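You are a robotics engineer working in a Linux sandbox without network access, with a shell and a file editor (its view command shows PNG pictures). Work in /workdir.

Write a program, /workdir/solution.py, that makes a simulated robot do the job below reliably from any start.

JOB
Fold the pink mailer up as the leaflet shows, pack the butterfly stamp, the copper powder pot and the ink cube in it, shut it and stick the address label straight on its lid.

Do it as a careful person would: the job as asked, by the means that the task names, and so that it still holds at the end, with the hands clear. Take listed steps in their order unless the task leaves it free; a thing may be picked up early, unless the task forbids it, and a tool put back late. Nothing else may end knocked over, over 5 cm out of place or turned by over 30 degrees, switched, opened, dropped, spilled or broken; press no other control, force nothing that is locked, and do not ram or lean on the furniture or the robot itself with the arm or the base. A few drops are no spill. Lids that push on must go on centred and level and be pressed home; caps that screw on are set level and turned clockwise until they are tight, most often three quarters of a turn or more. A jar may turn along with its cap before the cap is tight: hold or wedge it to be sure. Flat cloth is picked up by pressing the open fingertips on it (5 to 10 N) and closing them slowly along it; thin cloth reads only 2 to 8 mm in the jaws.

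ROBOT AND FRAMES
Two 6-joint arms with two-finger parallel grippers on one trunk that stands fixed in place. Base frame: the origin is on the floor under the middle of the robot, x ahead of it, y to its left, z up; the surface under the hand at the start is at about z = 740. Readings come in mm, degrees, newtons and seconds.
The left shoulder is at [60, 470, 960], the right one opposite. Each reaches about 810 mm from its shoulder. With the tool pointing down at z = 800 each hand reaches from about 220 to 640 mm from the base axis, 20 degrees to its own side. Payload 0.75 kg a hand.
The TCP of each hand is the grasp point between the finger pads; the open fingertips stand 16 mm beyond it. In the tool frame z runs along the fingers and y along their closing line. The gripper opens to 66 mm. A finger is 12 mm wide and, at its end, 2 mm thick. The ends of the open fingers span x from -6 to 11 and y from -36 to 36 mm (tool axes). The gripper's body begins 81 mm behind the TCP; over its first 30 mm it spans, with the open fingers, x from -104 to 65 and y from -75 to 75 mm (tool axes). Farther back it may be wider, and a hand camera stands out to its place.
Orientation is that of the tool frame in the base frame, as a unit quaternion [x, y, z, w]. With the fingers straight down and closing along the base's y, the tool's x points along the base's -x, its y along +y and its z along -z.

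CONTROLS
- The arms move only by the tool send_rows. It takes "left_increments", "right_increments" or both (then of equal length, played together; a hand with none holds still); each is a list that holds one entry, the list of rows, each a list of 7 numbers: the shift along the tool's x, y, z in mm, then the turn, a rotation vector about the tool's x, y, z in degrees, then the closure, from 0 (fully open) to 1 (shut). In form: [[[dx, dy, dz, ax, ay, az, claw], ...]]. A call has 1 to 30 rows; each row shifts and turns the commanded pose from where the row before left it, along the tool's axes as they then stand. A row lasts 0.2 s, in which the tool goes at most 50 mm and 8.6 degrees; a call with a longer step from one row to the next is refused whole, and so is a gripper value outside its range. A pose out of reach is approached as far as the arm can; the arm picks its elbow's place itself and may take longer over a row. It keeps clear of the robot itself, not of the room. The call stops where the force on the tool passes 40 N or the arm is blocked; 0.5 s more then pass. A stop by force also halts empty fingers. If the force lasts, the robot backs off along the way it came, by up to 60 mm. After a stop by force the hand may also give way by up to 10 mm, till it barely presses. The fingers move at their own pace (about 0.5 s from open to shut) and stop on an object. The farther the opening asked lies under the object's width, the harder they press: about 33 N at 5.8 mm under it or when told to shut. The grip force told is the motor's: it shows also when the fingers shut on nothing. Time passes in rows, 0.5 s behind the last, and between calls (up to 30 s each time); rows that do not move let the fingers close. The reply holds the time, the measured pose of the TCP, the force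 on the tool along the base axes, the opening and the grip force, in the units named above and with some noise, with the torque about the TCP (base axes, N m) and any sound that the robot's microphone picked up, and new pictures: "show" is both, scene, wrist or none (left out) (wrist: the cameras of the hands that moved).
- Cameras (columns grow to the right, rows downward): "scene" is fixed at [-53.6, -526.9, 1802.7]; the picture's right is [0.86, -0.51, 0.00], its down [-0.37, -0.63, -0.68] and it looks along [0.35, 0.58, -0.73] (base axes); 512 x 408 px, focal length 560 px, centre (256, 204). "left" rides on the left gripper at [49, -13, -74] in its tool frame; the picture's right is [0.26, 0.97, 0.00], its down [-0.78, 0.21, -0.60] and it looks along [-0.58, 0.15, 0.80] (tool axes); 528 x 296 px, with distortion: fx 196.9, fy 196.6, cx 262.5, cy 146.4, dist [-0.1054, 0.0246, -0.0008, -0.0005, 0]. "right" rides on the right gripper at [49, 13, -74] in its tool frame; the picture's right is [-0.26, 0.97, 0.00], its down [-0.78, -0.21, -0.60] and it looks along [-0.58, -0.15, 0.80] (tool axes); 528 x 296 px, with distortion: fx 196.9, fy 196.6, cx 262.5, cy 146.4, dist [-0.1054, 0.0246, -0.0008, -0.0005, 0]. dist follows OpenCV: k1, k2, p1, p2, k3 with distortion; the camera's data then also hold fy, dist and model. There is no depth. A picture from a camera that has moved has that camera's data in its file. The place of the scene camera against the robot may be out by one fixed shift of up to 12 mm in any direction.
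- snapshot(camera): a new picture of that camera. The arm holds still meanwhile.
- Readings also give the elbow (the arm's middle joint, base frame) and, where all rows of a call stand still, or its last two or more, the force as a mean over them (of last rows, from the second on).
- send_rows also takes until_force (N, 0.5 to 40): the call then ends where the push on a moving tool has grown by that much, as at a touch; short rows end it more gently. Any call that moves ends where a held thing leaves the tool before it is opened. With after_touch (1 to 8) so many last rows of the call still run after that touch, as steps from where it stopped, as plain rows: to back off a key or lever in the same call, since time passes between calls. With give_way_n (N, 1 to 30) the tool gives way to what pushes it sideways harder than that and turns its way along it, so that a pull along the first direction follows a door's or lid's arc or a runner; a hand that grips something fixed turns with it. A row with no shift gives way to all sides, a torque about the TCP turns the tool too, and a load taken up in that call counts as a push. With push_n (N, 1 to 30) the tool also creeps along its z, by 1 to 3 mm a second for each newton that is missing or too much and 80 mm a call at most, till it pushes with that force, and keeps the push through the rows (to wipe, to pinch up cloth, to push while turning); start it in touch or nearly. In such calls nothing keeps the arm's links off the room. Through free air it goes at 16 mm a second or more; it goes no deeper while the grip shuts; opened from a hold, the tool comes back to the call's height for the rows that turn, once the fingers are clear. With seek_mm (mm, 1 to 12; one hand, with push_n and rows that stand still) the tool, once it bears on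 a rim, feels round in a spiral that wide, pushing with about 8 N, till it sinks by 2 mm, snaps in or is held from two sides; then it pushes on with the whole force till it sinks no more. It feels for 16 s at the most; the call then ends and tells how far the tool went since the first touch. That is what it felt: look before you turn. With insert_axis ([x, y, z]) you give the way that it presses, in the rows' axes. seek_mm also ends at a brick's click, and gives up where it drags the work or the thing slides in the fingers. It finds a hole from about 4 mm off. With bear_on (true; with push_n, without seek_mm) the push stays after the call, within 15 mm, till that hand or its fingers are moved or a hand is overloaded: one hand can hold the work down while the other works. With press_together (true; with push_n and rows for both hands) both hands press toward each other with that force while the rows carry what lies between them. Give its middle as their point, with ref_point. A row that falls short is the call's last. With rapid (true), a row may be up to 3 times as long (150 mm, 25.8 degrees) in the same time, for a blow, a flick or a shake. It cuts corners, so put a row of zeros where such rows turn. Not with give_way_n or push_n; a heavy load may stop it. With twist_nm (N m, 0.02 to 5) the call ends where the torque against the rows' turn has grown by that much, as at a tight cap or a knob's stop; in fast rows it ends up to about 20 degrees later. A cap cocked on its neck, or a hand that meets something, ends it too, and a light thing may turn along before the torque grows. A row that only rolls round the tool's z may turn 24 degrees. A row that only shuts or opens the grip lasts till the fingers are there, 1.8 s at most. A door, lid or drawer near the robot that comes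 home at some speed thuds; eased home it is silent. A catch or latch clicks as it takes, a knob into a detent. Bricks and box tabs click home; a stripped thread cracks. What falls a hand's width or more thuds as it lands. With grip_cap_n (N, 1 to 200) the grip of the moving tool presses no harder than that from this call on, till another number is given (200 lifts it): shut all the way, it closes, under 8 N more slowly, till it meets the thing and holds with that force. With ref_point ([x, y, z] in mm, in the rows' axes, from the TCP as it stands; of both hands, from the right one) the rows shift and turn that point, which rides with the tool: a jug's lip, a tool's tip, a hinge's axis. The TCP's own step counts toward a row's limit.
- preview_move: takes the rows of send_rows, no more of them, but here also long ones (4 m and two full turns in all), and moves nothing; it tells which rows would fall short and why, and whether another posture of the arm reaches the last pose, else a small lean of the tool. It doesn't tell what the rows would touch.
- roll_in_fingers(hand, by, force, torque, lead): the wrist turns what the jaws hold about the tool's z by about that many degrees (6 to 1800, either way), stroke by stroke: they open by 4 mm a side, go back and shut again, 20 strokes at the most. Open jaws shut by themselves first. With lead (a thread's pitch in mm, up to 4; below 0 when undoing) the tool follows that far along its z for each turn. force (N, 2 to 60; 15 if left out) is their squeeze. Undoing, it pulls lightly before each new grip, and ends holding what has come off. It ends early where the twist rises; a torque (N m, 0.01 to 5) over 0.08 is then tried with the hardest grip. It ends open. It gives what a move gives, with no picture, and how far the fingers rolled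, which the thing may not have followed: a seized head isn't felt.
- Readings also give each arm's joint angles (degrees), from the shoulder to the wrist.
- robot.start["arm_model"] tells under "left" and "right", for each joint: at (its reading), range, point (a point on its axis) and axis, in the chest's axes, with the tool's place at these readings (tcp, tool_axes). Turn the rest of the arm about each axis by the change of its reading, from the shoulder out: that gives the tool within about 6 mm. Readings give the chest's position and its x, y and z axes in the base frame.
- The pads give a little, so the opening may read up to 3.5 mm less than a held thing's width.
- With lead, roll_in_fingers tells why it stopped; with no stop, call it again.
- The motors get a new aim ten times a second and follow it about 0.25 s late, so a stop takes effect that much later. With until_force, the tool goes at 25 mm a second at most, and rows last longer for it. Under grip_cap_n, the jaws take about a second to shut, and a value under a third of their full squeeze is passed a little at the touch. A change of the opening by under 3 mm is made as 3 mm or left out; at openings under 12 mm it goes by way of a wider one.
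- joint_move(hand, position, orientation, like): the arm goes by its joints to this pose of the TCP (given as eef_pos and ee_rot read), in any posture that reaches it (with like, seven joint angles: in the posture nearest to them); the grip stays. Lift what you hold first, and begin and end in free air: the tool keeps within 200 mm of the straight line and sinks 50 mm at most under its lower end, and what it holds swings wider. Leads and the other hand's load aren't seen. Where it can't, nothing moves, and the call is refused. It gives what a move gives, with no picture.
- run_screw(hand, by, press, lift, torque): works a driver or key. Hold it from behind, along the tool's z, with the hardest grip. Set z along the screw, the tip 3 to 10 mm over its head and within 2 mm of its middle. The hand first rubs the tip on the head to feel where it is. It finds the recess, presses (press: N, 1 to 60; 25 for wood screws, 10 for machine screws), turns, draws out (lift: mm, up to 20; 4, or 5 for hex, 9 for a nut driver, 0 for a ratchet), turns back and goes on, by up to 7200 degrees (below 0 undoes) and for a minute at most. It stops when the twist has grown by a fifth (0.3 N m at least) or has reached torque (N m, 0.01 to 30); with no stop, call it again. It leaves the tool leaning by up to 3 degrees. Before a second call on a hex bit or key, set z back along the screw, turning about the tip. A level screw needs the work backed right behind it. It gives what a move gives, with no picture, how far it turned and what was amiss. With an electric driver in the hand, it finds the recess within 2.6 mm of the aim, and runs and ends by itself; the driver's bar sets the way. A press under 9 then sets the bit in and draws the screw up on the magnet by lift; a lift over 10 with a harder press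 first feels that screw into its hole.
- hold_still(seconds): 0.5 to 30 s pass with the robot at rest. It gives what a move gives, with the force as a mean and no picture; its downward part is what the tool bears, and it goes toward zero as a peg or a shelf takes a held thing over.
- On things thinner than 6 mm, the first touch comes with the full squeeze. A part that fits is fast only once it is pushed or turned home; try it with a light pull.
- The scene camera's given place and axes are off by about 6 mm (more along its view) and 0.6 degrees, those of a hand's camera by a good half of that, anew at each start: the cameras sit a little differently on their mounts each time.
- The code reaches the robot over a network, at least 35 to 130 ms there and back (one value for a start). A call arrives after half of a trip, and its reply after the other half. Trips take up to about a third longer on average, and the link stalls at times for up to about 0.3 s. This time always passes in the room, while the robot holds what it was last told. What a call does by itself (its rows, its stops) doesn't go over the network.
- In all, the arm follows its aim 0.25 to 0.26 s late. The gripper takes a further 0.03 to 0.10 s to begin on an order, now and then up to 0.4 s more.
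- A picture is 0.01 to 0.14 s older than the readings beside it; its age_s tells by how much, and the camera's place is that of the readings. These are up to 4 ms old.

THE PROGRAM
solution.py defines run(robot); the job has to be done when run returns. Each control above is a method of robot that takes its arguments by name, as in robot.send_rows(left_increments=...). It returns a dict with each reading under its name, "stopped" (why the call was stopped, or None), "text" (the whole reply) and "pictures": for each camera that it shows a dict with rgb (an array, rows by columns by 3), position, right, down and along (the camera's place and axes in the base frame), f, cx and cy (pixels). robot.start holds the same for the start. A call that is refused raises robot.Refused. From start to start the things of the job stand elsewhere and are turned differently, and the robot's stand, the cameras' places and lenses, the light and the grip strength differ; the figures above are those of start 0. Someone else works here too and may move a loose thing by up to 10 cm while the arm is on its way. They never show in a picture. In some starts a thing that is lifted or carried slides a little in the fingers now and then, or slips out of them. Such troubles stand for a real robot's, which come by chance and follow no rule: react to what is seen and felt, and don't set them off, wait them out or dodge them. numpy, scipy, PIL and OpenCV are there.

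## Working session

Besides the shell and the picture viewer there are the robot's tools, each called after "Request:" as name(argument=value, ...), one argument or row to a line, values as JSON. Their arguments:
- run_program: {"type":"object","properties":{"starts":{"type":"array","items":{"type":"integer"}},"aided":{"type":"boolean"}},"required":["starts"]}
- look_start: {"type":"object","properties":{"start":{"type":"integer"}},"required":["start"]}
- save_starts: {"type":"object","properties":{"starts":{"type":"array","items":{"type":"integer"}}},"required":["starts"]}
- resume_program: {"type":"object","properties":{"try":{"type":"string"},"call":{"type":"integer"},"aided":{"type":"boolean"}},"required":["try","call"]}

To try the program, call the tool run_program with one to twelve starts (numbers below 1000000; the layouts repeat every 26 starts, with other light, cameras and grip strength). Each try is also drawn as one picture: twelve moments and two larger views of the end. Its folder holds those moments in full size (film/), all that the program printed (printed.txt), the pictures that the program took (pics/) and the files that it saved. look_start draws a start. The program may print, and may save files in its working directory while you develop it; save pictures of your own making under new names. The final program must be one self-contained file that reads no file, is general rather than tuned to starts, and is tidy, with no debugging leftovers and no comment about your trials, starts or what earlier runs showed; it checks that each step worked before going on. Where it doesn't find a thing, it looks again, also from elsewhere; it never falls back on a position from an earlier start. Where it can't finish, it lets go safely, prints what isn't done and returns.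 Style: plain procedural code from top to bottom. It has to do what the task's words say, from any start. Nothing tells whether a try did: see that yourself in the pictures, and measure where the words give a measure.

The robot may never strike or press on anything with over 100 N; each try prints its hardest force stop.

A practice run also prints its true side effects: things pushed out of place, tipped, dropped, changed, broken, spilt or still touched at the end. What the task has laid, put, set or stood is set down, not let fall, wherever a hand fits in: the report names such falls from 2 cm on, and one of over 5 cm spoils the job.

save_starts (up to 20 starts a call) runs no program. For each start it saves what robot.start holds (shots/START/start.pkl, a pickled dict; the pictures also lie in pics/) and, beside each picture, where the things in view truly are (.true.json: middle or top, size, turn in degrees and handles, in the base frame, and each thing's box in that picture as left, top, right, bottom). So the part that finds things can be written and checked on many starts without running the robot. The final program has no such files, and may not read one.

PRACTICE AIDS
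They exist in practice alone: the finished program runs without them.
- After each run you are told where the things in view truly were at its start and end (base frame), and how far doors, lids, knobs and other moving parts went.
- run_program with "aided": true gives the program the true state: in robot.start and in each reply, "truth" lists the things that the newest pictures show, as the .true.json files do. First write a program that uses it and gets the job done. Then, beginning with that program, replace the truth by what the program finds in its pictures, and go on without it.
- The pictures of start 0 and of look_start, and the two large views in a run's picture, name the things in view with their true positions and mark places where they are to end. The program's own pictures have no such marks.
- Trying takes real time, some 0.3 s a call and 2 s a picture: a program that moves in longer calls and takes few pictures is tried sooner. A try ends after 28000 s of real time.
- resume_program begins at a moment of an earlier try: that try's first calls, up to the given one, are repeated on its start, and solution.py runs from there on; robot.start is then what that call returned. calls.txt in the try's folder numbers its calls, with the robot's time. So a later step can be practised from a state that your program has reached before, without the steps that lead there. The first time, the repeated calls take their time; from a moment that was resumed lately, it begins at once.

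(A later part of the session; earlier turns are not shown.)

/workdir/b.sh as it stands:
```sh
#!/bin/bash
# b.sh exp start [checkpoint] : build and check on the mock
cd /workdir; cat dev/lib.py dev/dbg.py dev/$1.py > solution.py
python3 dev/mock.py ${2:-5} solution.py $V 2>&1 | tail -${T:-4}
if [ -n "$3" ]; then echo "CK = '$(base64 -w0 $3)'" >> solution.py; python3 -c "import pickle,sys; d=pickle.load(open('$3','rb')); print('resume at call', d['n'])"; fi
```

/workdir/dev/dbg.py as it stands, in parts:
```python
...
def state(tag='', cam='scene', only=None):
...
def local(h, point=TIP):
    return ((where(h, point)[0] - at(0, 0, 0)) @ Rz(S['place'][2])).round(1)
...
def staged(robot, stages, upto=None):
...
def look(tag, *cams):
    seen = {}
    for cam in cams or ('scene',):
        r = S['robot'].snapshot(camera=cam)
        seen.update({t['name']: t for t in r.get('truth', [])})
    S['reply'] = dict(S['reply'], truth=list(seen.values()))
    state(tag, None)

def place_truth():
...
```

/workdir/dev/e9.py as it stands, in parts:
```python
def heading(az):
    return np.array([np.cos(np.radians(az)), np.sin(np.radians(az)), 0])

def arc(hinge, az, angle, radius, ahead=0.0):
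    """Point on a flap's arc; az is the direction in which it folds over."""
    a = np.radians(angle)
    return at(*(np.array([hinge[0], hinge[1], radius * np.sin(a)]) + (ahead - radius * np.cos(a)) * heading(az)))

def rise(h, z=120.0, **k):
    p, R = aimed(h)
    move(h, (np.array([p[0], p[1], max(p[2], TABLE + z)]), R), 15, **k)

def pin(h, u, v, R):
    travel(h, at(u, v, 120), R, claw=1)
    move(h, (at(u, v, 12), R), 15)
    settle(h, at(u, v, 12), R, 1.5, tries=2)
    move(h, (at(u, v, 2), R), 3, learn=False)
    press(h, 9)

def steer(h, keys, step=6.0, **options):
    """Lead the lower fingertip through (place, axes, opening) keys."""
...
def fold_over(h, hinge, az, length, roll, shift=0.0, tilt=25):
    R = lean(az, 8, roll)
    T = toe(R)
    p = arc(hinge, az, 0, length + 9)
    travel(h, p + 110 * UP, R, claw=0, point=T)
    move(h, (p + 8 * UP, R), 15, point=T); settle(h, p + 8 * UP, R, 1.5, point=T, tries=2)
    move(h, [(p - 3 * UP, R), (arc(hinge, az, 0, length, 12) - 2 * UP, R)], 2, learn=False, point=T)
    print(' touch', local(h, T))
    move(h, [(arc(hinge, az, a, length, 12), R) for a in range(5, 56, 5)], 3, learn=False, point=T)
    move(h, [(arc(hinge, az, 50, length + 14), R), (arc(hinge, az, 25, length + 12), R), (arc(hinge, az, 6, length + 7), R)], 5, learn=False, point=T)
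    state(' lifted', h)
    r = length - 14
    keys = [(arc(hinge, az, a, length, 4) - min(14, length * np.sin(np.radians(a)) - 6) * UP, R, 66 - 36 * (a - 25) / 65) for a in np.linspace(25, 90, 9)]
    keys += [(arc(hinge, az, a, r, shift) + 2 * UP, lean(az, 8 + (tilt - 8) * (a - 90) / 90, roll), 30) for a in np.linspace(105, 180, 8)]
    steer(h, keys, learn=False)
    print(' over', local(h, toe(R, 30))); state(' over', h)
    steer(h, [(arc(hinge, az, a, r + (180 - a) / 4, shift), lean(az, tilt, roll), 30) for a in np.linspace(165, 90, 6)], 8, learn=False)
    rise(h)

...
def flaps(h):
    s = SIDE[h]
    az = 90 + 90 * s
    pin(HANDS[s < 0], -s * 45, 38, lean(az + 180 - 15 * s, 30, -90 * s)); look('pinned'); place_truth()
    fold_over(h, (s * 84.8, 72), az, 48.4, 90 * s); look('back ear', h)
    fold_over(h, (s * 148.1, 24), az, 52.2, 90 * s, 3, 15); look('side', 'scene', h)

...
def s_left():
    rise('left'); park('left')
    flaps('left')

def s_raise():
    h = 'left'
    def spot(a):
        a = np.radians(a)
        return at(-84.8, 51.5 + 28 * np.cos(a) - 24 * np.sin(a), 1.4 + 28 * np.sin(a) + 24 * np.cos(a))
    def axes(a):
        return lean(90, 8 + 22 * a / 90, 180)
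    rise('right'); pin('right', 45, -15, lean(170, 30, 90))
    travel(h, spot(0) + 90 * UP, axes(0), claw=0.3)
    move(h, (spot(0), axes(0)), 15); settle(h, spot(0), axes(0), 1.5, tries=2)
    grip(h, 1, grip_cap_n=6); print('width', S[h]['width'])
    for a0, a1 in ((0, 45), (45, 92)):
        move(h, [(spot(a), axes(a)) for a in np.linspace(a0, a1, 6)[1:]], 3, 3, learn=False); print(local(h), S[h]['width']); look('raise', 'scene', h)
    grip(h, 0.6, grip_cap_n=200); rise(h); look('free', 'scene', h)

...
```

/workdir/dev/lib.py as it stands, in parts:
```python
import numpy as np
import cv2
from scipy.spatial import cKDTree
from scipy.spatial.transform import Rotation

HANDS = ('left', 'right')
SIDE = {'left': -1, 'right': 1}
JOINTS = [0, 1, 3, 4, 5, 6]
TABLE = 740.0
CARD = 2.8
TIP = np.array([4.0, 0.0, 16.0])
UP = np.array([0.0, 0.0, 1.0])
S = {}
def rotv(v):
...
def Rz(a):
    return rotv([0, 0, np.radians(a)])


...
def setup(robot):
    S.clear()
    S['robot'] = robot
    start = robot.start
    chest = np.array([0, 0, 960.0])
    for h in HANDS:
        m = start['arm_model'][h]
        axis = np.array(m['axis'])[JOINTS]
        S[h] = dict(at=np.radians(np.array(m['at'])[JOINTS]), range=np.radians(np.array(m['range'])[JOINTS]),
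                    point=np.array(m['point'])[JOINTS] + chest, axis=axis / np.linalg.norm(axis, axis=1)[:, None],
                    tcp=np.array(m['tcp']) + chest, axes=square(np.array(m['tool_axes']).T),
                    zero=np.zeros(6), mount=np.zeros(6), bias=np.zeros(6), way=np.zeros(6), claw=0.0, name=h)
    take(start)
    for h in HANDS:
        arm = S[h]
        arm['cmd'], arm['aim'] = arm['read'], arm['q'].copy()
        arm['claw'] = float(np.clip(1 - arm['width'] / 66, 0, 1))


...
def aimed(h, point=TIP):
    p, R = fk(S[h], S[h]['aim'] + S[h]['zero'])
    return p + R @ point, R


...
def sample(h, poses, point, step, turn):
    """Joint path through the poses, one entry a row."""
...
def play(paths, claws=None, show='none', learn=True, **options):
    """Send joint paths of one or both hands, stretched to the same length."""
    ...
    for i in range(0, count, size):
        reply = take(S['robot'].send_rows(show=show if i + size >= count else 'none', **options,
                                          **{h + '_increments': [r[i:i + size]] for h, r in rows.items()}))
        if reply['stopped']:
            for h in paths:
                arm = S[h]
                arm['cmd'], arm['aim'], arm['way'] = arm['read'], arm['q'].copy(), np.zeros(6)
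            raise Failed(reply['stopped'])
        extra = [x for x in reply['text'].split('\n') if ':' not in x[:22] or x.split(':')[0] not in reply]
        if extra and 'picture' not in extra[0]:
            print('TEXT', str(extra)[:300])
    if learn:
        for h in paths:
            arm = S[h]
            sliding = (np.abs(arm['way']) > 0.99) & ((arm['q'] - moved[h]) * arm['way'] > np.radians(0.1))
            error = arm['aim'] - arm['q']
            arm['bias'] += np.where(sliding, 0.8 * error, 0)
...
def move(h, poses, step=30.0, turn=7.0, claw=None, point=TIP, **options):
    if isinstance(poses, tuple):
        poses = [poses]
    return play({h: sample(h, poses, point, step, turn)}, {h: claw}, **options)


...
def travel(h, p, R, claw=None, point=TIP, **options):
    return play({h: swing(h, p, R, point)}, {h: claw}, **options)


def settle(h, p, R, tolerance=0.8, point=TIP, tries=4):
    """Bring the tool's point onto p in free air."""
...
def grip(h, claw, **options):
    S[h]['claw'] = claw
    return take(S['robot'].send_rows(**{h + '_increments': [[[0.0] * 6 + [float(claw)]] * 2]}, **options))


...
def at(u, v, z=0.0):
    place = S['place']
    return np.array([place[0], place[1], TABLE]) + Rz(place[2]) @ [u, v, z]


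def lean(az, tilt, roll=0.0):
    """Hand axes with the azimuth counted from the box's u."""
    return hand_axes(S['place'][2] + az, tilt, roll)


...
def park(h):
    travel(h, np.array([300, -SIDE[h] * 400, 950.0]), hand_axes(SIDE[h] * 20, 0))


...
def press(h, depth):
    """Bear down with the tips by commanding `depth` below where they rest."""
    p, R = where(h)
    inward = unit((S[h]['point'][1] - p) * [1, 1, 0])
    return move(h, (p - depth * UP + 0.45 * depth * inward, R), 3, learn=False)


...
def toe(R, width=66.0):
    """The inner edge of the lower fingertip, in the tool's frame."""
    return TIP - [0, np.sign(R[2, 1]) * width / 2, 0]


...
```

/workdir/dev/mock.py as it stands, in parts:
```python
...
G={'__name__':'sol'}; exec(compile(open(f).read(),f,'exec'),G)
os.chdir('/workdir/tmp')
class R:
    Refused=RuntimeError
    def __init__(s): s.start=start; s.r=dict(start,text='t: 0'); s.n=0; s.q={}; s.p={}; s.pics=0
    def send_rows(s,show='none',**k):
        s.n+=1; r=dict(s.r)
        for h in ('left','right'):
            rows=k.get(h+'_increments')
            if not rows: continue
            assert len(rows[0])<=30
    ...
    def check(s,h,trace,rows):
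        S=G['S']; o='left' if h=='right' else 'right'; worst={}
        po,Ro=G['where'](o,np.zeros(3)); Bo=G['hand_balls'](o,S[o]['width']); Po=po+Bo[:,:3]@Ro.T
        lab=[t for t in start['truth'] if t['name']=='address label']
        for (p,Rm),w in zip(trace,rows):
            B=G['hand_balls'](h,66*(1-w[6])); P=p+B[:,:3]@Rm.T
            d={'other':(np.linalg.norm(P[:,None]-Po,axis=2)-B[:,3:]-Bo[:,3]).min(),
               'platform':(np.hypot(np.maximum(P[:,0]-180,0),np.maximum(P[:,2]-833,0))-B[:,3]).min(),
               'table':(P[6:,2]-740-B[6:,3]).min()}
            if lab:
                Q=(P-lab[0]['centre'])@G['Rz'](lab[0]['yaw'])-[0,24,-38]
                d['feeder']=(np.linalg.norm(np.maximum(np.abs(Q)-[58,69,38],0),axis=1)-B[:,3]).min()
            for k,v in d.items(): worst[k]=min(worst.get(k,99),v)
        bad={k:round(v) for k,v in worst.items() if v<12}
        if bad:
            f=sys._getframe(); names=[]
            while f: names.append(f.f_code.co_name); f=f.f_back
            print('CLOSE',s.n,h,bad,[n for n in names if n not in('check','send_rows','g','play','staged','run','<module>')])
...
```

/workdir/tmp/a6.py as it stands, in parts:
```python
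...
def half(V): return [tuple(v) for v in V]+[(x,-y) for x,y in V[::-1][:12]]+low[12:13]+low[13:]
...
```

Request:
run_program(
  starts=[5],
  aided=true,
)

```text
start 5: the program ran to its end; ended at 193 s after 89 calls; force stops 0; side effects: kit box right inner is still touched; picture: runs/015_start5/film.png
truly, at the start (base frame, mm): pink mailer middle [389.0, 17.0, 741.0], turned -90.0 degrees; butterfly stamp middle [602.0, 315.0, 752.0], turned -46.0 degrees; pink mailer inside top [393.0, 17.0, 743.0], turned -90.0 degrees; copper powder pot middle [434.0, 269.0, 758.0], turned 44.0 degrees; ink cube middle [339.0, 267.0, 750.0], turned 86.0 degrees; address label middle [443.0, -284.0, 815.0], turned -119.0 degrees; pink mailer left inner wall middle [388.0, 190.0, 741.0], turned to 0.0 degrees (shut 90.0, open 0.0); pink mailer left wall top middle [388.0, 161.0, 741.0], turned to -0.0 degrees (shut 90.0, open 0.0); pink mailer left outer wall middle [388.0, 132.0, 741.0], turned to -0.0 degrees (shut 90.0, open 0.0); pink mailer left back ear middle [465.0, 124.0, 741.0], turned to 0.0 degrees (shut 90.0, open 0.0); pink mailer left front ear middle [312.0, 123.0, 741.0], turned to -0.0 degrees (shut 90.0, open 0.0); pink mailer front wall middle [311.0, 16.0, 741.0], turned to 0.0 degrees (shut 90.0, open 0.0); pink mailer right front ear middle [313.0, -91.0, 741.0], turned to -0.0 degrees (shut 90.0, open 0.0); pink mailer left lid wing middle [543.0, 114.0, 741.0], turned to 0.0 degrees (shut 90.0, open 0.0); pink mailer right outer wall middle [390.0, -98.0, 741.0], turned to -0.0 degrees (shut 90.0, open 0.0); pink mailer right wall top middle [390.0, -128.0, 741.0], turned to -0.0 degrees (shut 90.0, open 0.0)
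truly, at the end (base frame, mm): pink mailer middle [355.0, 14.0, 742.0], turned -82.0 degrees; butterfly stamp middle [602.0, 315.0, 752.0], turned -46.0 degrees; pink mailer inside top [359.0, 14.0, 743.0], turned -82.0 degrees; copper powder pot middle [436.0, 275.0, 758.0], turned 44.0 degrees; ink cube middle [339.0, 267.0, 750.0], turned 86.0 degrees; address label middle [443.0, -284.0, 815.0], turned -119.0 degrees; pink mailer right back ear middle [444.0, -66.0, 763.0], turned to 72.7 degrees (shut 90.0, open 0.0); pink mailer back wall middle [433.0, 25.0, 742.0], turned to -0.0 degrees (shut 90.0, open 0.0); pink mailer right outer wall middle [371.0, -100.0, 741.0], turned to -0.0 degrees (shut 90.0, open 0.0); pink mailer right inner wall middle [375.0, -126.0, 767.0], turned to 97.4 degrees (shut 90.0, open 0.0); pink mailer left back ear middle [419.0, 109.0, 764.0], turned to 88.8 degrees (shut 90.0, open 0.0); pink mailer right wall top middle [376.0, -130.0, 742.0], turned to 8.5 degrees (shut 90.0, open 0.0); pink mailer front wall middle [278.0, 3.0, 742.0], turned to 0.0 degrees (shut 90.0, open 0.0); pink mailer right front ear middle [294.0, -103.0, 742.0], turned to 1.3 degrees (shut 90.0, open 0.0); pink mailer left inner wall middle [335.0, 158.0, 769.0], turned to 84.1 degrees (shut 90.0, open 0.0); pink mailer lid middle [508.0, 35.0, 742.0], turned to 0.0 degrees (shut 90.0, open 0.0)
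truly, parts that move: pink mailer left inner wall turns from 90 (shut) to 0 (open) degrees: 0 at the start, 0 to 154.2 on the way, 84.1 at the end; pink mailer left wall top turns from 90 (shut) to 0 (open) degrees: -0 at the start, -0 to 25.8 on the way, 10 at the end; pink mailer left outer wall turns from 90 (shut) to 0 (open) degrees: -0 at the start, -0.1 to 0.5 on the way, 0.4 at the end; pink mailer left back ear turns from 90 (shut) to 0 (open) degrees: 0 at the start, 0 to 172 on the way, 88.8 at the end; pink mailer left front ear turns from 90 (shut) to 0 (open) degrees: -0 at the start, -0 to -0 on the way, 0 at the end; pink mailer front wall turns from 90 (shut) to 0 (open) degrees: 0 at the start, 0 to 0 on the way, 0 at the end; pink mailer right front ear turns from 90 (shut) to 0 (open) degrees: -0 at the start, -0 to 1.3 on the way, 1.3 at the end; pink mailer left lid wing turns from 90 (shut) to 0 (open) degrees: 0 at the start, 0 to 0.5 on the way, 0.5 at the end
20s]  over [393.0, 21.0, 741.0] y-91.0 t0 Lbe=172 Rbe=73 Rtop=9 Rin=84
TEXT ["left joints allow a turn about the tool's z of: [190.0, -150.0]"]
TEXT ["left joints allow a turn about the tool's z of: [200.0, -150.0]"]
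[125s] back ear [394.0, 21.0, 741.0] y-91.0 t0 Rbe=73 Rtop=9 Rin=84 Lbe=92
TEXT ["left joints allow a turn about the tool's z of: [200.0, -140.0]"]
TEXT ["left joints allow a turn about the tool's z of: [200.0, -140.0]"]
TEXT ["left joints allow a turn about the tool's z of: [200.0, -140.0]"]
TEXT ["left joints allow a turn about the tool's z of: [200.0, -140.0]"]
 touch [-198.1   27.2    2.5]
TEXT ["left joints allow a turn about the tool's z of: [210.0, -140.0]"]
TEXT ["left joints allow a turn about the tool's z of: [200.0, -140.0]"]
[144s]  lifted [395.0, 19.0, 741.0] y-91.0 t0 Lin=18 Rbe=73 Rtop=9 Rin=84 Lbe=92
TEXT ["left joints allow a turn about the tool's z of: [200.0, -140.0]"]
 over [-107.4   25.3    8.3]
[151s]  over [395.0, 19.0, 741.0] y-91.0 t0 Lin=154 Rbe=73 Ltop=26 Lbe=92 Rtop=9 Rin=84
TEXT ["left joints allow a turn about the tool's z of: [200.0, -140.0]"]
TEXT ["left joints allow a turn about the tool's z of: [200.0, -140.0]"]
[156s] side [395.0, 19.0, 741.0] y-91.0 t0 Rbe=73 Rtop=9 Rin=84 Lin=84 Ltop=10
== s_left done, call 69
TEXT ["right joints allow a turn about the tool's z of: [160.0, -180.0]"]
TEXT ["right joints allow a turn about the tool's z of: [130.0, -210.0]"]
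TEXT ["right joints allow a turn about the tool's z of: [150.0, -190.0]"]
TEXT ["right joints allow a turn about the tool's z of: [150.0, -190.0]"]
TEXT ["right joints allow a turn about the tool's z of: [150.0, -200.0]"]
TEXT ["right joints allow a turn about the tool's z of: [150.0, -190.0]"]
TEXT ["right joints allow a turn about the tool's z of: [150.0, -190.0]"]
TEXT ["left joints allow a turn about the tool's z of: [40.0, -300.0]"]
TEXT ["left joints allow a turn about the tool's z of: [40.0, -300.0]"]
width 2.3
TEXT ["left joints allow a turn about the tool's z of: [60.0, -290.0]"]
[-88.2  55.3  35.4] 2.7
[186s] raise [378.0, 21.0, 748.0] y-86.0 t3 Lbe=89 Rbe=73 Lin=84 B=6 Ltop=10 Rin=96
TEXT ["left joints allow a turn about the tool's z of: [90.0, -260.0]"]
[-87.7  27.   27.4] 3.9
[189s] raise [355.0, 14.0, 743.0] y-82.0 t1 Lbe=89 Rbe=73 B=5 Lin=84 Ltop=10 Rin=99 Rtop=9
TEXT ["left joints allow a turn about the tool's z of: [70.0, -270.0]"]
[193s] free [355.0, 14.0, 742.0] y-82.0 t0 Rbe=73 Rin=97 Lbe=89 Rtop=8 Rfe=1 Lin=84
== s_raise done, call 89
```

```bash
cd /workdir && grep -v TEXT runs/015_start5/printed.txt | head -22 | cut -c1-200; sed -i "s/if ':' not in x\[:22\] or x.split(':')\[0\] not in reply\]/if x.split(':')[0] not in reply and 'allow a turn' not in x]/" dev/lib.py
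```

```text
== s_known done, call 2
[16s] pinned [389.0, 16.0, 741.0] y-90.0 t0
 touch [129.9  77.5   1.7]
[37s]  lifted [391.0, 17.0, 741.0] y-89.0 t0 Rbe=28
 over [51.3 73.   9.1]
[42s]  over [391.0, 17.0, 741.0] y-89.0 t0 Rbe=172
[47s] back ear [391.0, 17.0, 741.0] y-89.0 t0 Rbe=91
 touch [197.   27.7   1.5]
[66s]  lifted [391.0, 18.0, 741.0] y-89.0 t0 Rin=19 Rbe=91
 over [105.2  25.    7.6]
[73s]  over [391.0, 19.0, 741.0] y-89.0 t0 Rin=154 Rbe=91 Rtop=26
[79s] side [391.0, 19.0, 741.0] y-89.0 t0 Rin=84 Rtop=10 Rbe=91
== s_right done, call 35
[96s] pinned [391.0, 21.0, 741.0] y-89.0 t0 Rbe=73 Rtop=9 Rin=84
 touch [-131.7   77.5    2.6]
[115s]  lifted [392.0, 21.0, 741.0] y-90.0 t0 Lbe=24 Rbe=73 Rtop=9 Rin=84
 over [-52.8  75.2  10. ]
[120s]  over [393.0, 21.0, 741.0] y-91.0 t0 Lbe=172 Rbe=73 Rtop=9 Rin=84
[125s] back ear [394.0, 21.0, 741.0] y-91.0 t0 Rbe=73 Rtop=9 Rin=84 Lbe=92
 touch [-198.1   27.2    2.5]
[144s]  lifted [395.0, 19.0, 741.0] y-91.0 t0 Lin=18 Rbe=73 Rtop=9 Rin=84 Lbe=92
 over [-107.4   25.3    8.3]
```

View /workdir/runs/015_start5/film.png

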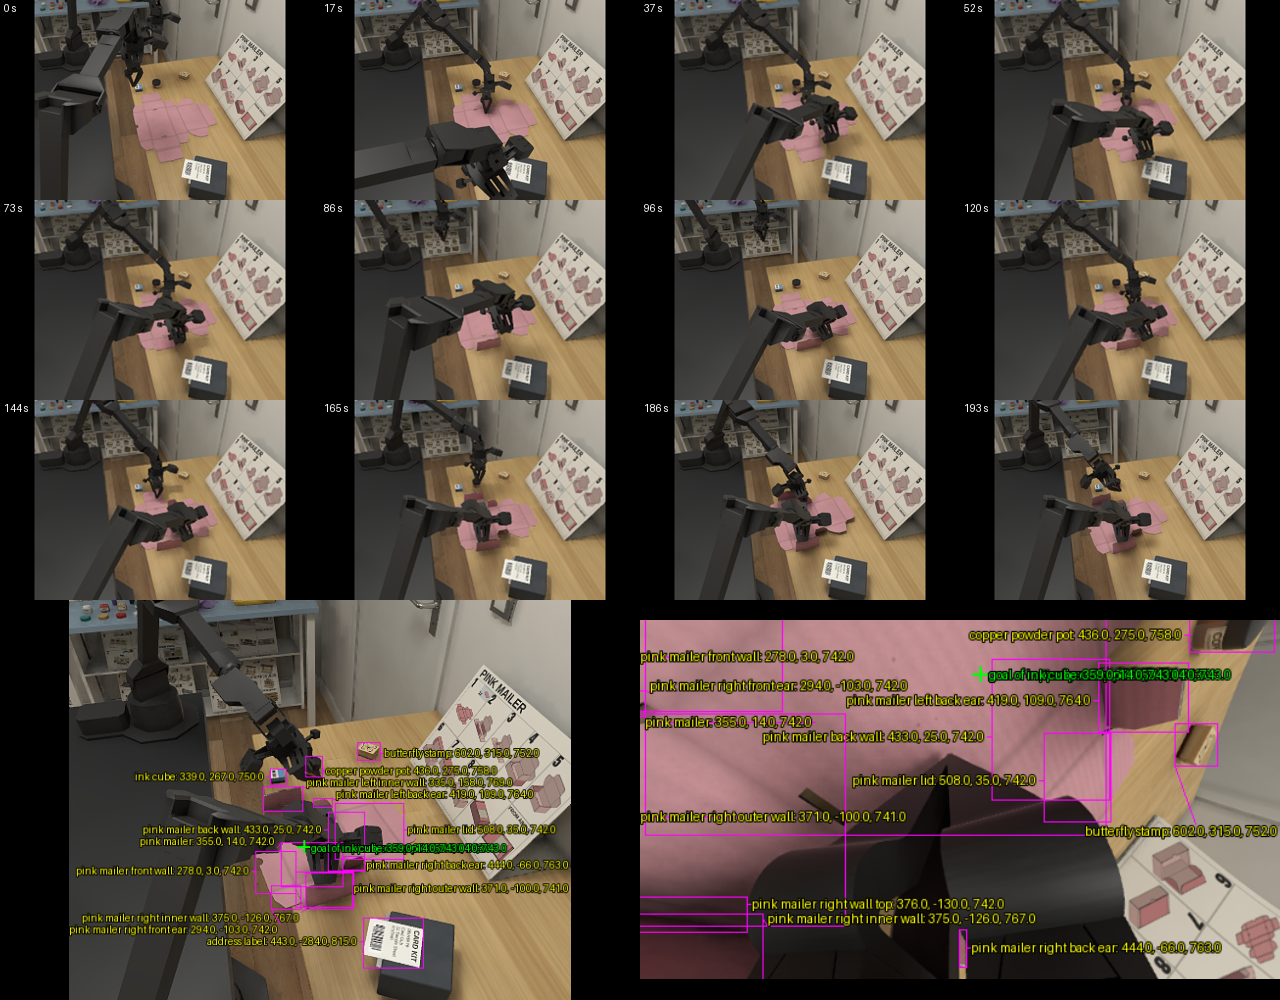

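```bash
cd /workdir
cat >> dev/lib.py <<'EOF'


def make_panels():
    """Each panel: its parent, a point on its crease, the direction it lies in, and its outline on the flat blank."""
    def both(half):
        return half + [(-u, v) for u, v in half[::-1]]
    ear = [(84.8, 53.4), (129.6, 54.4), (133.2, 58.6), (133.2, 87.2), (108.5, 101.5), (84.8, 103.3)]
    panels = {
        'base': (None, (0, 0), (0, 1), both([(88.2, -51.5), (88.2, 51.5)])),
        'front': ('base', (0, -51.5), (0, -1), both([(84.8, -51.5), (86, -105.3), (11, -105.3), (9.5, -99.6), (5.5, -95.6), (1, -94.1)])),
        'back': ('base', (0, 51.5), (0, 1), both([(84.8, 51.5), (86, 105.0)])),
        'lid': ('back', (0, 104.6), (0, 1), both([(78.6, 104.6), (78.2, 205.4)])),
        'tuck': ('lid', (0, 204.7), (0, 1), both([(73.2, 204.7), (73.1, 231), (71.6, 238.2), (68, 244.6), (62.2, 249.6), (54, 252.7)]))}
    for h, s in SIDE.items():
        for name, parent, crease, outline in (
                ('front ear', 'front', 84.8, [(u, -v) for u, v in ear]),
                ('back ear', 'back', 84.8, ear),
                ('outer', 'base', 88.2, [(88.2, -53.2), (142.2, -53.2), (142.2, 53.2), (88.2, 53.2)]),
                ('top', h + ' outer', 141.25, [(141.25, -49.5), (148.1, -49.2), (148.1, 49.2), (141.25, 49.5)]),
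                ('inner', h + ' top', 148.1, [(148.1, -49.2), (200.3, -46.2), (200.3, -9.2), (203.1, -7.2), (203.1, 7.2),
                                              (200.3, 9.2), (200.3, 46.2), (148.1, 49.2)]),
                ('wing', 'lid', 76.8, [(76.8, 106.3), (88, 109.7), (97.5, 116.4), (105.7, 124.9), (113.9, 136.4), (121.8, 150.1),
                                       (121.8, 183.7), (76.8, 199.4)])):
            panels[h + ' ' + name] = (parent, (s * crease, 0), (s, 0), [(s * u, v) for u, v in outline])
    return panels


PANELS = make_panels()


def panel_frames(fold, place):
    """For each panel the turn and shift that take its flat (u, v, 0) to the base frame."""
    frames = {}
    for name, (parent, crease, out, _) in PANELS.items():
        if parent is None:
            frames[name] = Rz(place[2]), np.array([place[0], place[1], TABLE + CARD / 2])
        else:
            R, t = frames[parent]
            Q = rotv(np.radians(fold.get(name, 0.0)) * np.array([out[1], -out[0], 0]))
            c = np.array([crease[0], crease[1], 0])
            frames[name] = R @ Q, t + R @ (c - Q @ c)
    return frames
EOF
python3 - <<'EOF'
s=open('/workdir/dev/mock.py').read()
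s=s.replace("            for k,v in d.items(): worst","""            for n,(Q,t) in frames.items():
                if n!='base': d[n]=(np.linalg.norm((GRID[n]@Q.T+t)[:,None]-P[keep],axis=2)-B[keep,3]).min()+9
            for k,v in d.items(): worst""")
s=s.replace("        lab=[t","        frames=G['panel_frames'](S.get('fold',{}),S['place']) if 'place' in S else {}; keep=[1,2]+list(range(4,16))\n        lab=[t")
s=s.replace("class R:","""import cv2
GRID={}
for n,(_,_,_,o) in G['PANELS'].items():
    o=np.array(o,np.float32); g=[(u,v,0) for u in np.arange(o[:,0].min(),o[:,0].max(),9) for v in np.arange(o[:,1].min(),o[:,1].max(),9) if cv2.pointPolygonTest(o,(float(u),float(v)),False)>0]
    GRID[n]=np.array(g+[(*p,0) for p in G['edge_points'](np.vstack([o,o[:1]]),6)[0]])
class R:""")
s=s.replace("bad={k:round(v) for","bad={k:round(v-9*(k in GRID)) for")
open('/workdir/dev/mock.py','w').write(s)
s=open('/workdir/dev/lib.py').read()
s=s.replace("    S['robot'] = robot\n","    S['robot'], S['fold'] = robot, {}\n")
open('/workdir/dev/lib.py','w').write(s)
s=open('/workdir/dev/e9.py').read()
s=s.replace("lean(az + 180 - 15 * s, 30, -90 * s)","lean(az + 180 + 10 * s, 20, -90 * s)").replace("-s * 45, 38","-s * 42, 30")
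s=s.replace("look('back ear', h)","S['fold'][h + ' back ear'] = 91; look('back ear', h)").replace("look('side', 'scene', h)","S['fold'].update({h + ' inner': 84, h + ' top': 10}); look('side', 'scene', h)")
s=s.replace("""    rise('right'); pin('right', 45, -15, lean(170, 30, 90))
""","").replace("8 + 22 * a / 90","0 + 35 * a / 90")
s=s.replace("    grip(h, 0.6, grip_cap_n=200); rise(h); look('free', 'scene', h)","""    S['fold']['back'] = 90; rise('right'); look('held', 'scene', h)
    move(h, [(spot(a), axes(a)) for a in np.linspace(92, 45, 6)[1:]], 3, 3, learn=False); S['fold']['back'] = 45
    grip(h, 0.6, grip_cap_n=200); rise(h); look('free', 'scene', h)""")
s=s.replace("    rise('left'); park('left')\n","    rise('left'); travel('left', at(-200, 0, 150), lean(0, 10, -90))\n")
open('/workdir/dev/e9.py','w').write(s)
EOF
T=30 ./b.sh e9
```

```text
CLOSE 16 right {'feeder': -10} ['move', 'fold_over', 'flaps', 's_right']
CLOSE 17 right {'feeder': -10} ['move', 'fold_over', 'flaps', 's_right']
CLOSE 18 right {'feeder': 5} ['move', 'fold_over', 'flaps', 's_right']
CLOSE 19 right {'feeder': -9} ['move', 'fold_over', 'flaps', 's_right']
CLOSE 20 right {'feeder': -8} ['steer', 'fold_over', 'flaps', 's_right']
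CLOSE 28 right {'right inner': -4} ['move', 'press', 'pin', 'flaps', 's_left']
CLOSE 47 left {'left back ear': 0} ['grip', 's_raise']
CLOSE 50 right {'lid': -3, 'tuck': -5, 'right back ear': -4, 'right wing': -10} ['move', 'rise', 's_raise']
CLOSE 51 left {'lid': 0, 'left wing': -15} ['move', 's_raise']
calls 53 pics 24 t 165
```

```bash
cd /workdir && python3 - <<'EOF'
s=open('/workdir/dev/e9.py').read()
s=s.replace("    travel(h, spot(0) + 90 * UP","    rise('right'); pin('right', 42, -8, lean(150, 22, 90)); print(local('right')); look('pinned'); place_truth()\n    travel(h, spot(0) + 90 * UP")
s=s.replace("""S['fold']['back'] = 90; rise('right'); look('held', 'scene', h)""","""look('held', 'scene', h)""")
s=s.replace("state(' lifted', h)","").replace("; state(' over', h)","")
open('/workdir/dev/e9.py','w').write(s)
EOF
T=30 ./b.sh e9 | grep -v feeder
```

```text
CLOSE 28 right {'right inner': -4} ['move', 'press', 'pin', 'flaps', 's_left']
CLOSE 49 right {'right inner': 3} ['move', 'press', 'pin', 's_raise']
CLOSE 52 left {'left back ear': 0} ['grip', 's_raise']
calls 57 pics 17 t 174
```

Request:
run_program(
  starts=[5],
  aided=true,
)

```text
start 5: the program ran to its end; ended at 193 s after 85 calls; force stops 1, the hardest at 40 N; side effects: none; picture: runs/016_start5/film.png
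truly, at the start (base frame, mm): pink mailer middle [389.0, 17.0, 741.0], turned -90.0 degrees; butterfly stamp middle [602.0, 315.0, 752.0], turned -46.0 degrees; pink mailer inside top [393.0, 17.0, 743.0], turned -90.0 degrees; copper powder pot middle [434.0, 269.0, 758.0], turned 44.0 degrees; ink cube middle [339.0, 267.0, 750.0], turned 86.0 degrees; address label middle [443.0, -284.0, 815.0], turned -119.0 degrees; pink mailer left inner wall middle [388.0, 190.0, 741.0], turned to 0.0 degrees (shut 90.0, open 0.0); pink mailer left wall top middle [388.0, 161.0, 741.0], turned to -0.0 degrees (shut 90.0, open 0.0); pink mailer left outer wall middle [388.0, 132.0, 741.0], turned to -0.0 degrees (shut 90.0, open 0.0); pink mailer left back ear middle [465.0, 124.0, 741.0], turned to 0.0 degrees (shut 90.0, open 0.0); pink mailer left front ear middle [312.0, 123.0, 741.0], turned to -0.0 degrees (shut 90.0, open 0.0); pink mailer front wall middle [311.0, 16.0, 741.0], turned to 0.0 degrees (shut 90.0, open 0.0); pink mailer right front ear middle [313.0, -91.0, 741.0], turned to -0.0 degrees (shut 90.0, open 0.0); pink mailer left lid wing middle [543.0, 114.0, 741.0], turned to 0.0 degrees (shut 90.0, open 0.0); pink mailer right outer wall middle [390.0, -98.0, 741.0], turned to -0.0 degrees (shut 90.0, open 0.0); pink mailer right wall top middle [390.0, -128.0, 741.0], turned to -0.0 degrees (shut 90.0, open 0.0)
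truly, at the end (base frame, mm): pink mailer middle [387.0, 20.0, 741.0], turned -85.0 degrees; butterfly stamp middle [602.0, 315.0, 752.0], turned -46.0 degrees; pink mailer inside top [391.0, 21.0, 743.0], turned -85.0 degrees; copper powder pot middle [439.0, 278.0, 758.0], turned 45.0 degrees; ink cube middle [339.0, 267.0, 750.0], turned 86.0 degrees; address label middle [443.0, -284.0, 815.0], turned -119.0 degrees; pink mailer right outer wall middle [396.0, -94.0, 742.0], turned to 0.9 degrees (shut 90.0, open 0.0); pink mailer front wall middle [309.0, 14.0, 742.0], turned to 0.1 degrees (shut 90.0, open 0.0); pink mailer right back ear middle [465.0, -58.0, 768.0], turned to 92.6 degrees (shut 90.0, open 0.0); pink mailer back wall middle [464.0, 26.0, 746.0], turned to 10.6 degrees (shut 90.0, open 0.0); pink mailer right front ear middle [319.0, -93.0, 742.0], turned to 1.4 degrees (shut 90.0, open 0.0); pink mailer left back ear middle [452.0, 111.0, 768.0], turned to 88.7 degrees (shut 90.0, open 0.0); pink mailer right wall top middle [398.0, -124.0, 743.0], turned to 9.9 degrees (shut 90.0, open 0.0); pink mailer right inner wall middle [398.0, -125.0, 769.0], turned to 83.6 degrees (shut 90.0, open 0.0); pink mailer left inner wall middle [375.0, 166.0, 769.0], turned to 83.7 degrees (shut 90.0, open 0.0); pink mailer left lid wing middle [532.0, 128.0, 761.0], turned to 0.0 degrees (shut 90.0, open 0.0)
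truly, parts that move: pink mailer left inner wall turns from 90 (shut) to 0 (open) degrees: 0 at the start, 0 to 154.2 on the way, 83.7 at the end; pink mailer left wall top turns from 90 (shut) to 0 (open) degrees: -0 at the start, -0 to 25.8 on the way, 9.9 at the end; pink mailer left outer wall turns from 90 (shut) to 0 (open) degrees: -0 at the start, -0.1 to 0.5 on the way, 0.5 at the end; pink mailer left back ear turns from 90 (shut) to 0 (open) degrees: 0 at the start, 0 to 172 on the way, 88.7 at the end; pink mailer left front ear turns from 90 (shut) to 0 (open) degrees: -0 at the start, -0 to -0 on the way, 0 at the end; pink mailer front wall turns from 90 (shut) to 0 (open) degrees: 0 at the start, 0 to 0.1 on the way, 0.1 at the end; pink mailer right front ear turns from 90 (shut) to 0 (open) degrees: -0 at the start, -0 to 1.5 on the way, 1.4 at the end; pink mailer left lid wing turns from 90 (shut) to 0 (open) degrees: 0 at the start, 0 to 0 on the way, 0 at the end
== s_known done, call 2
[16s] pinned [390.0, 16.0, 741.0] y-90.0 t0
 touch [130.1  79.3   1.4]
 over [50.8 73.6  8.9]
[48s] back ear [392.0, 18.0, 741.0] y-88.0 t0 Rbe=93
 touch [195.7  27.1   1.5]
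 over [106.5  26.3   7.4]
[78s] side [393.0, 22.0, 741.0] y-88.0 t0 Rin=84 Rtop=10 Rout=1
== s_right done, call 30
[93s] pinned [392.0, 24.0, 741.0] y-88.0 t0 Rbe=93 Rout=1 Rtop=10 Rin=84
 touch [-131.3   78.6    2.4]
 over [-50.6  74.6  10.3]
[123s] back ear [395.0, 23.0, 741.0] y-90.0 t0 Rbe=93 Rout=1 Rin=84 Lbe=92
 touch [-197.2   28.1    2.3]
 over [-107.6   25.6    8.2]
[154s] side [395.0, 22.0, 741.0] y-90.0 t0 Rbe=93 Rout=1 Rin=84 Lin=84 Ltop=10 Lbe=92 Rtop=10
== s_left done, call 61
[39.3 -5.7  4.1]
[168s] pinned [394.0, 21.0, 741.0] y-90.0 t0 Rout=1 Rbe=93 Rtop=10 Rin=84 Lin=84 Lbe=92 Ltop=10
width 2.3
[-94.6  59.3  29.6] 2.7
[183s] raise [388.0, 25.0, 742.0] y-86.0 t0 Lbe=90 Rout=1 Rbe=93 Lin=84 B=17 Ltop=10
[-97.8  41.7  33.4] 3.1
[186s] raise [383.0, 25.0, 741.0] y-82.0 t0 Lbe=89 Rout=1 Rbe=93 Lin=84 Ltop=10 B=34
[186s] held [383.0, 25.0, 741.0] y-82.0 t0 Lbe=88 Rout=1 Rbe=93 Lin=84 Ltop=10 B=34
[193s] free [387.0, 20.0, 741.0] y-85.0 t0 Rout=1 Rbe=93 B=11 Rfe=1 Lbe=89 Rtop=10 Rin=84 Lin=84
== s_raise done, call 85
```

```bash
cd /workdir
python3 - <<'EOF'
s=open('/workdir/dev/e9.py').read()
s=s[:s.index('def s_raise')]
s+='''
def pitched(R, angle):
    """Hand axes turned about the box's u, tip toward the lid."""
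    return rotv(np.radians(angle) * heading(S['place'][2])) @ R

def ear_pose(h, wall, offset):
    """Tip and axes of a hand that has a back ear, its tilt being the wall's angle less `offset`."""
    a = np.radians(wall)
    return at(SIDE[h] * 84.8, 51.5 + 23 * np.cos(a) - 24 * np.sin(a), 1.4 + 23 * np.sin(a) + 24 * np.cos(a)), pitched(lean(90, 0, EAR_ROLL), wall - offset)
EAR_ROLL = 0

def take_ear(h, wall, offset):
    p, R = ear_pose(h, wall, offset)
    travel(h, p + 90 * UP, R, claw=0.5)
    move(h, (p, R), 15); settle(h, p, R, 1.5, tries=2)
    grip(h, 1); print(' width', S[h]['width'], S['reply']['stopped'])

def turn_ear(h, a0, a1, offset):
    move(h, [ear_pose(h, a, offset) for a in np.linspace(a0, a1, 6)[1:]], 4, 4, learn=False)
    S['fold']['back'] = a1

def let_go(h, claw=0.6, back=60):
    grip(h, claw)
    p, R = aimed(h)
    move(h, (p - back * R[:, 2], R), 15)
    rise(h)

def s_raise():
    take_ear('left', 0, 0); turn_ear('left', 0, 48, 0); look('stroke 1', 'scene', 'left')
    rise('right'); place_truth()
    take_ear('right', 48, 45); let_go('left')
    turn_ear('right', 48, 92, 45); look('stroke 2', 'scene', 'right')
    turn_ear('right', 92, 45, 45); let_go('right'); look('free', 'scene', 'right'); place_truth()

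def drag(h, u, v, az, tilt, roll, place):
    R = lean(az, tilt, roll)
    travel(h, at(u, v, 120), R, claw=0)
    move(h, (at(u, v, 12), R), 15)
    settle(h, at(u, v, 12), R, 1.5, tries=2)
    move(h, (at(u, v, 2), R), 3, learn=False)
    press(h, 10)
    p, R = aimed(h)
    old, poses = S['place'], []
    for f in np.linspace(0, 1, 9)[1:]:
        new = old + f * (np.array(place) - old)
        Q = Rz(new[2] - old[2])
        poses.append((Q @ (p - [old[0], old[1], 0]) + [new[0], new[1], 0], Q @ R))
    move(h, poses, 5, 2.5, learn=False)
    S['place'] = np.array(place, float)
    rise(h)

def s_shift():
    travel('right', at(200, -20, 160), lean(170, 10, 0))
    drag('left', -5, -5, 60, 15, 0, (372, 0, -90)); look('dragged', 'scene', 'left'); place_truth()

def s_front():
    pin('left', -35, 12, lean(10, 22, -90)); look('pinned', 'scene', 'left'); place_truth()
    fold_over('right', (45, -51.5), 90, 53.8, -90, 0, 12); S['fold']['front'] = 88; look('front', 'scene', 'right'); place_truth()

def front_ear(h):
    s = SIDE[h]
    R = lean(90 + 90 * s, 12, 0)
    jaw = TIP + [0, np.sign((R[:, 1] @ Rz(S['place'][2]))[1]) * 33, 0]
    def spot(a, z=28):
        return at(s * (84.8 + 30 * np.cos(np.radians(a))), -51.5 + 30 * np.sin(np.radians(a)), z)
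    travel(h, spot(-50, 110), R, claw=0, point=jaw)
    move(h, (spot(-50), R), 15, point=jaw)
    move(h, [(spot(a), R) for a in range(-40, 141, 15)], 6, point=jaw, learn=False)
    path = sample(h, [(at(s * 58, -50, 28), R)], TIP, 2.5, 5)
    play({h: path}, {h: np.linspace(0, 1, len(path))}, learn=False)
    grip(h, 1); print(' width', S[h]['width']); state(' ear', h)
    S['fold'][h + ' front ear'] = 91
    grip(h, 0.3); rise(h)

def s_hold():
    take_ear('right', 44, 44); turn_ear('right', 44, 91, 44)
    press('right', 6); rise('left'); look('held', 'scene', 'left'); place_truth()
    front_ear('left'); look('front ear', 'scene', 'left'); place_truth()

def roll(h):
    s = SIDE[h]
    az, hinge, v = 90 + 90 * s, (s * 88.2, -5), -5
    def axes(tilt, pitch=0):
        return pitched(lean(az, tilt, -90 * s), pitch)
    R = axes(30)
    T = toe(R, 55)
    p = arc(hinge, az, 0, 70)
    travel(h, p + 110 * UP, R, claw=1 - 55 / 66, point=T)
    move(h, (p + 8 * UP, R), 15, point=T); settle(h, p + 8 * UP, R, 1.5, point=T, tries=2)
    move(h, [(p - UP, R), (arc(hinge, az, 0, 61, 6), R)], 2, learn=False, point=T)
    print(' touch', local(h, T))
    move(h, [(arc(hinge, az, a, 61, 6), R) for a in range(5, 46, 5)], 3, learn=False, point=T); state(' lift', h)
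    move(h, [(arc(hinge, az, 40, 75), R), (arc(hinge, az, 20, 73), R), (arc(hinge, az, 5, 68), R)], 5, learn=False, point=T); state(' rest', h)
    keys = [(arc(hinge, az, 6, 55), R, 58)]
    keys += [(arc(hinge, az, a, 55 - 13 * min(1, (a - 6) / 50)), axes(30, 15 * a / 88), min(66, 56 + a / 3)) for a in np.linspace(15, 88, 9)]
    steer(h, keys, 5, learn=False); look(' raised', 'scene', h)
    for x, z, tilt in ((45, 66, 28), (47, 54, 20), (51, 36, 10), (64, 22, 4), (78, 17, 0)):
        w = (90 - x) / np.cos(np.radians(tilt))
        steer(h, [(at(s * 90, v, z - w * np.sin(np.radians(tilt))), axes(tilt, 15), w)], 3, learn=False); state(' curl', h)
    grip(h, 1); print(' width', S[h]['width'], S['reply']['text'][-200:]); look('rolled', 'scene', h)

def s_roll():
    roll('left')

def run(robot):
    staged(robot, [s_known, s_right, s_left, s_raise, s_shift, s_front, s_hold, s_roll], 's_hold')
'''
open('/workdir/dev/e10.py','w').write(s)
EOF
sed -i "s/, 's_hold')/)/" dev/e10.py; T=50 ./b.sh e10 | tail -n +7
```

```text
CLOSE 47 left {'left back ear': 0} ['grip', 'take_ear', 's_raise']
CLOSE 49 right {'right back ear': -4} ['move', 'rise', 's_raise']
CLOSE 52 right {'right back ear': 1} ['grip', 'take_ear', 's_raise']
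CLOSE 57 right {'lid': -24, 'tuck': -26, 'right wing': -21} ['move', 'turn_ear', 's_raise']
CLOSE 71 left {'left inner': -7} ['move', 'press', 'pin', 's_front']
CLOSE 74 right {'other': 8} ['move', 'fold_over', 's_front']
CLOSE 77 right {'other': -16} ['steer', 'fold_over', 's_front']
CLOSE 78 right {'other': -12} ['steer', 'fold_over', 's_front']
CLOSE 82 right {'right back ear': 2} ['grip', 'take_ear', 's_hold']
CLOSE 83 right {'front': 2} ['move', 'turn_ear', 's_hold']
CLOSE 84 right {'front': 1} ['move', 'press', 's_hold']
CLOSE 85 left {'lid': -2, 'tuck': 1, 'left back ear': -1, 'left wing': -19} ['move', 'rise', 's_hold']
CLOSE 89 left {'front': 2} ['front_ear', 's_hold']
CLOSE 90 left {'front': 2} ['grip', 'front_ear', 's_hold']
calls 93 pics 25 t 268
Traceback (most recent call last):
  File "/workdir/dev/mock.py", line 60, in <module>
    try: G['run'](rb)
         ~~~~~~~~^^^^
  File "solution.py", line 802, in run
    staged(robot, [s_known, s_right, s_left, s_raise, s_shift, s_front, s_hold, s_roll])
    ~~~~~~^^^^^^^^^^^^^^^^^^^^^^^^^^^^^^^^^^^^^^^^^^^^^^^^^^^^^^^^^^^^^^^^^^^^^^^^^^^^^^
  File "solution.py", line 604, in staged
    f()
    ~^^
  File "solution.py", line 799, in s_roll
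    roll('left')
    ~~~~^^^^^^^^
  File "solution.py", line 785, in roll
    move(h, (p + 8 * UP, R), 15, point=T); settle(h, p + 8 * UP, R, 1.5, point=T, tries=2)
    ~~~~^^^^^^^^^^^^^^^^^^^^^^^^^^^^^^^^^
  File "solution.py", line 227, in move
    return play({h: sample(h, poses, point, step, turn)}, {h: claw}, **options)
                    ~~~~~~^^^^^^^^^^^^^^^^^^^^^^^^^^^^^
  File "solution.py", line 151, in sample
    raise Failed('the %s hand cannot reach %s' % (h, np.round(ps[i])))
sol.Failed: the left hand cannot reach [367. 158. 748.]
```

```bash
cd /workdir && python3 - <<'EOF'
s=open('/workdir/dev/e10.py').read()
s=s.replace("(s * 88.2, -5), -5","(s * 88.2, -14), -14").replace("pitched(lean(az, tilt, -90 * s), pitch)","pitched(lean(az, tilt, 90 * s), pitch)").replace("15 * a / 88","22 * a / 88").replace("axes(tilt, 15)","axes(tilt, 22)")
s=s.replace("pin('left', -35, 12, lean(10, 22, -90))","pin('left', -35, 12, lean(25, 18, 0))").replace("90, 53.8, -90, 0, 12","90, 53.8, 90, 0, 12")
s=s.replace("    take_ear('left', 0, 0);","    rise('right'); pin('right', 42, -8, lean(150, 18, 90))\n    take_ear('left', 0, 0);")
s=s.replace("    take_ear('right', 44, 44);","    let_go('left', 1); take_ear('right', 44, 44);").replace("press('right', 6); rise('left');","press('right', 6);")
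s=s.replace("    rise('right'); pin('right', 42, -8, lean(150, 18, 90))\n","    rise('right')\n").replace("    rise('right'); place_truth()\n","    place_truth()\n")
s=s.replace("turn_ear('right', 92, 45, 45);","S['fold']['back'] = 45; turn_ear('right', 92, 45, 45);")
s=s.replace("def take_ear(h, wall, offset):\n","def take_ear(h, wall, offset):\n")
s=s.replace("    let_go('left', 1); take_ear","    let_go('left', 1); travel('left', at(-150, -60, 130), lean(0, 12, 0)); take_ear")
s=s.replace("    rise('right')\n    take_ear('left'","    rise('right'); travel('right', at(120, 10, 130), lean(90, 0, 0))\n    take_ear('left'")
open('/workdir/dev/e10.py','w').write(s)
EOF
T=50 ./b.sh e10 5 runs/016_start5/ck_s_left.pkl | tail -n +7
```

```text
CLOSE 49 left {'left back ear': 0} ['grip', 'take_ear', 's_raise']
CLOSE 53 right {'right back ear': 1} ['grip', 'take_ear', 's_raise']
CLOSE 76 right {'other': 8} ['move', 'fold_over', 's_front']
CLOSE 77 right {'other': 2} ['move', 'fold_over', 's_front']
CLOSE 78 right {'other': 11} ['move', 'fold_over', 's_front']
CLOSE 79 right {'other': -4} ['steer', 'fold_over', 's_front']
CLOSE 80 right {'other': -14} ['steer', 'fold_over', 's_front']
CLOSE 82 left {'left front ear': 1} ['grip', 'let_go', 's_hold']
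CLOSE 88 right {'right back ear': 2} ['grip', 'take_ear', 's_hold']
CLOSE 89 right {'front': 2} ['move', 'turn_ear', 's_hold']
CLOSE 90 right {'front': 1} ['move', 'press', 's_hold']
CLOSE 94 left {'front': 2} ['front_ear', 's_hold']
CLOSE 95 left {'front': 2} ['grip', 'front_ear', 's_hold']
CLOSE 108 left {'front': 2, 'left front ear': -11} ['steer', 'roll', 's_roll']
CLOSE 109 left {'left front ear': -10} ['grip', 'roll', 's_roll']
calls 109 pics 36 t 304
resume at call 61
```

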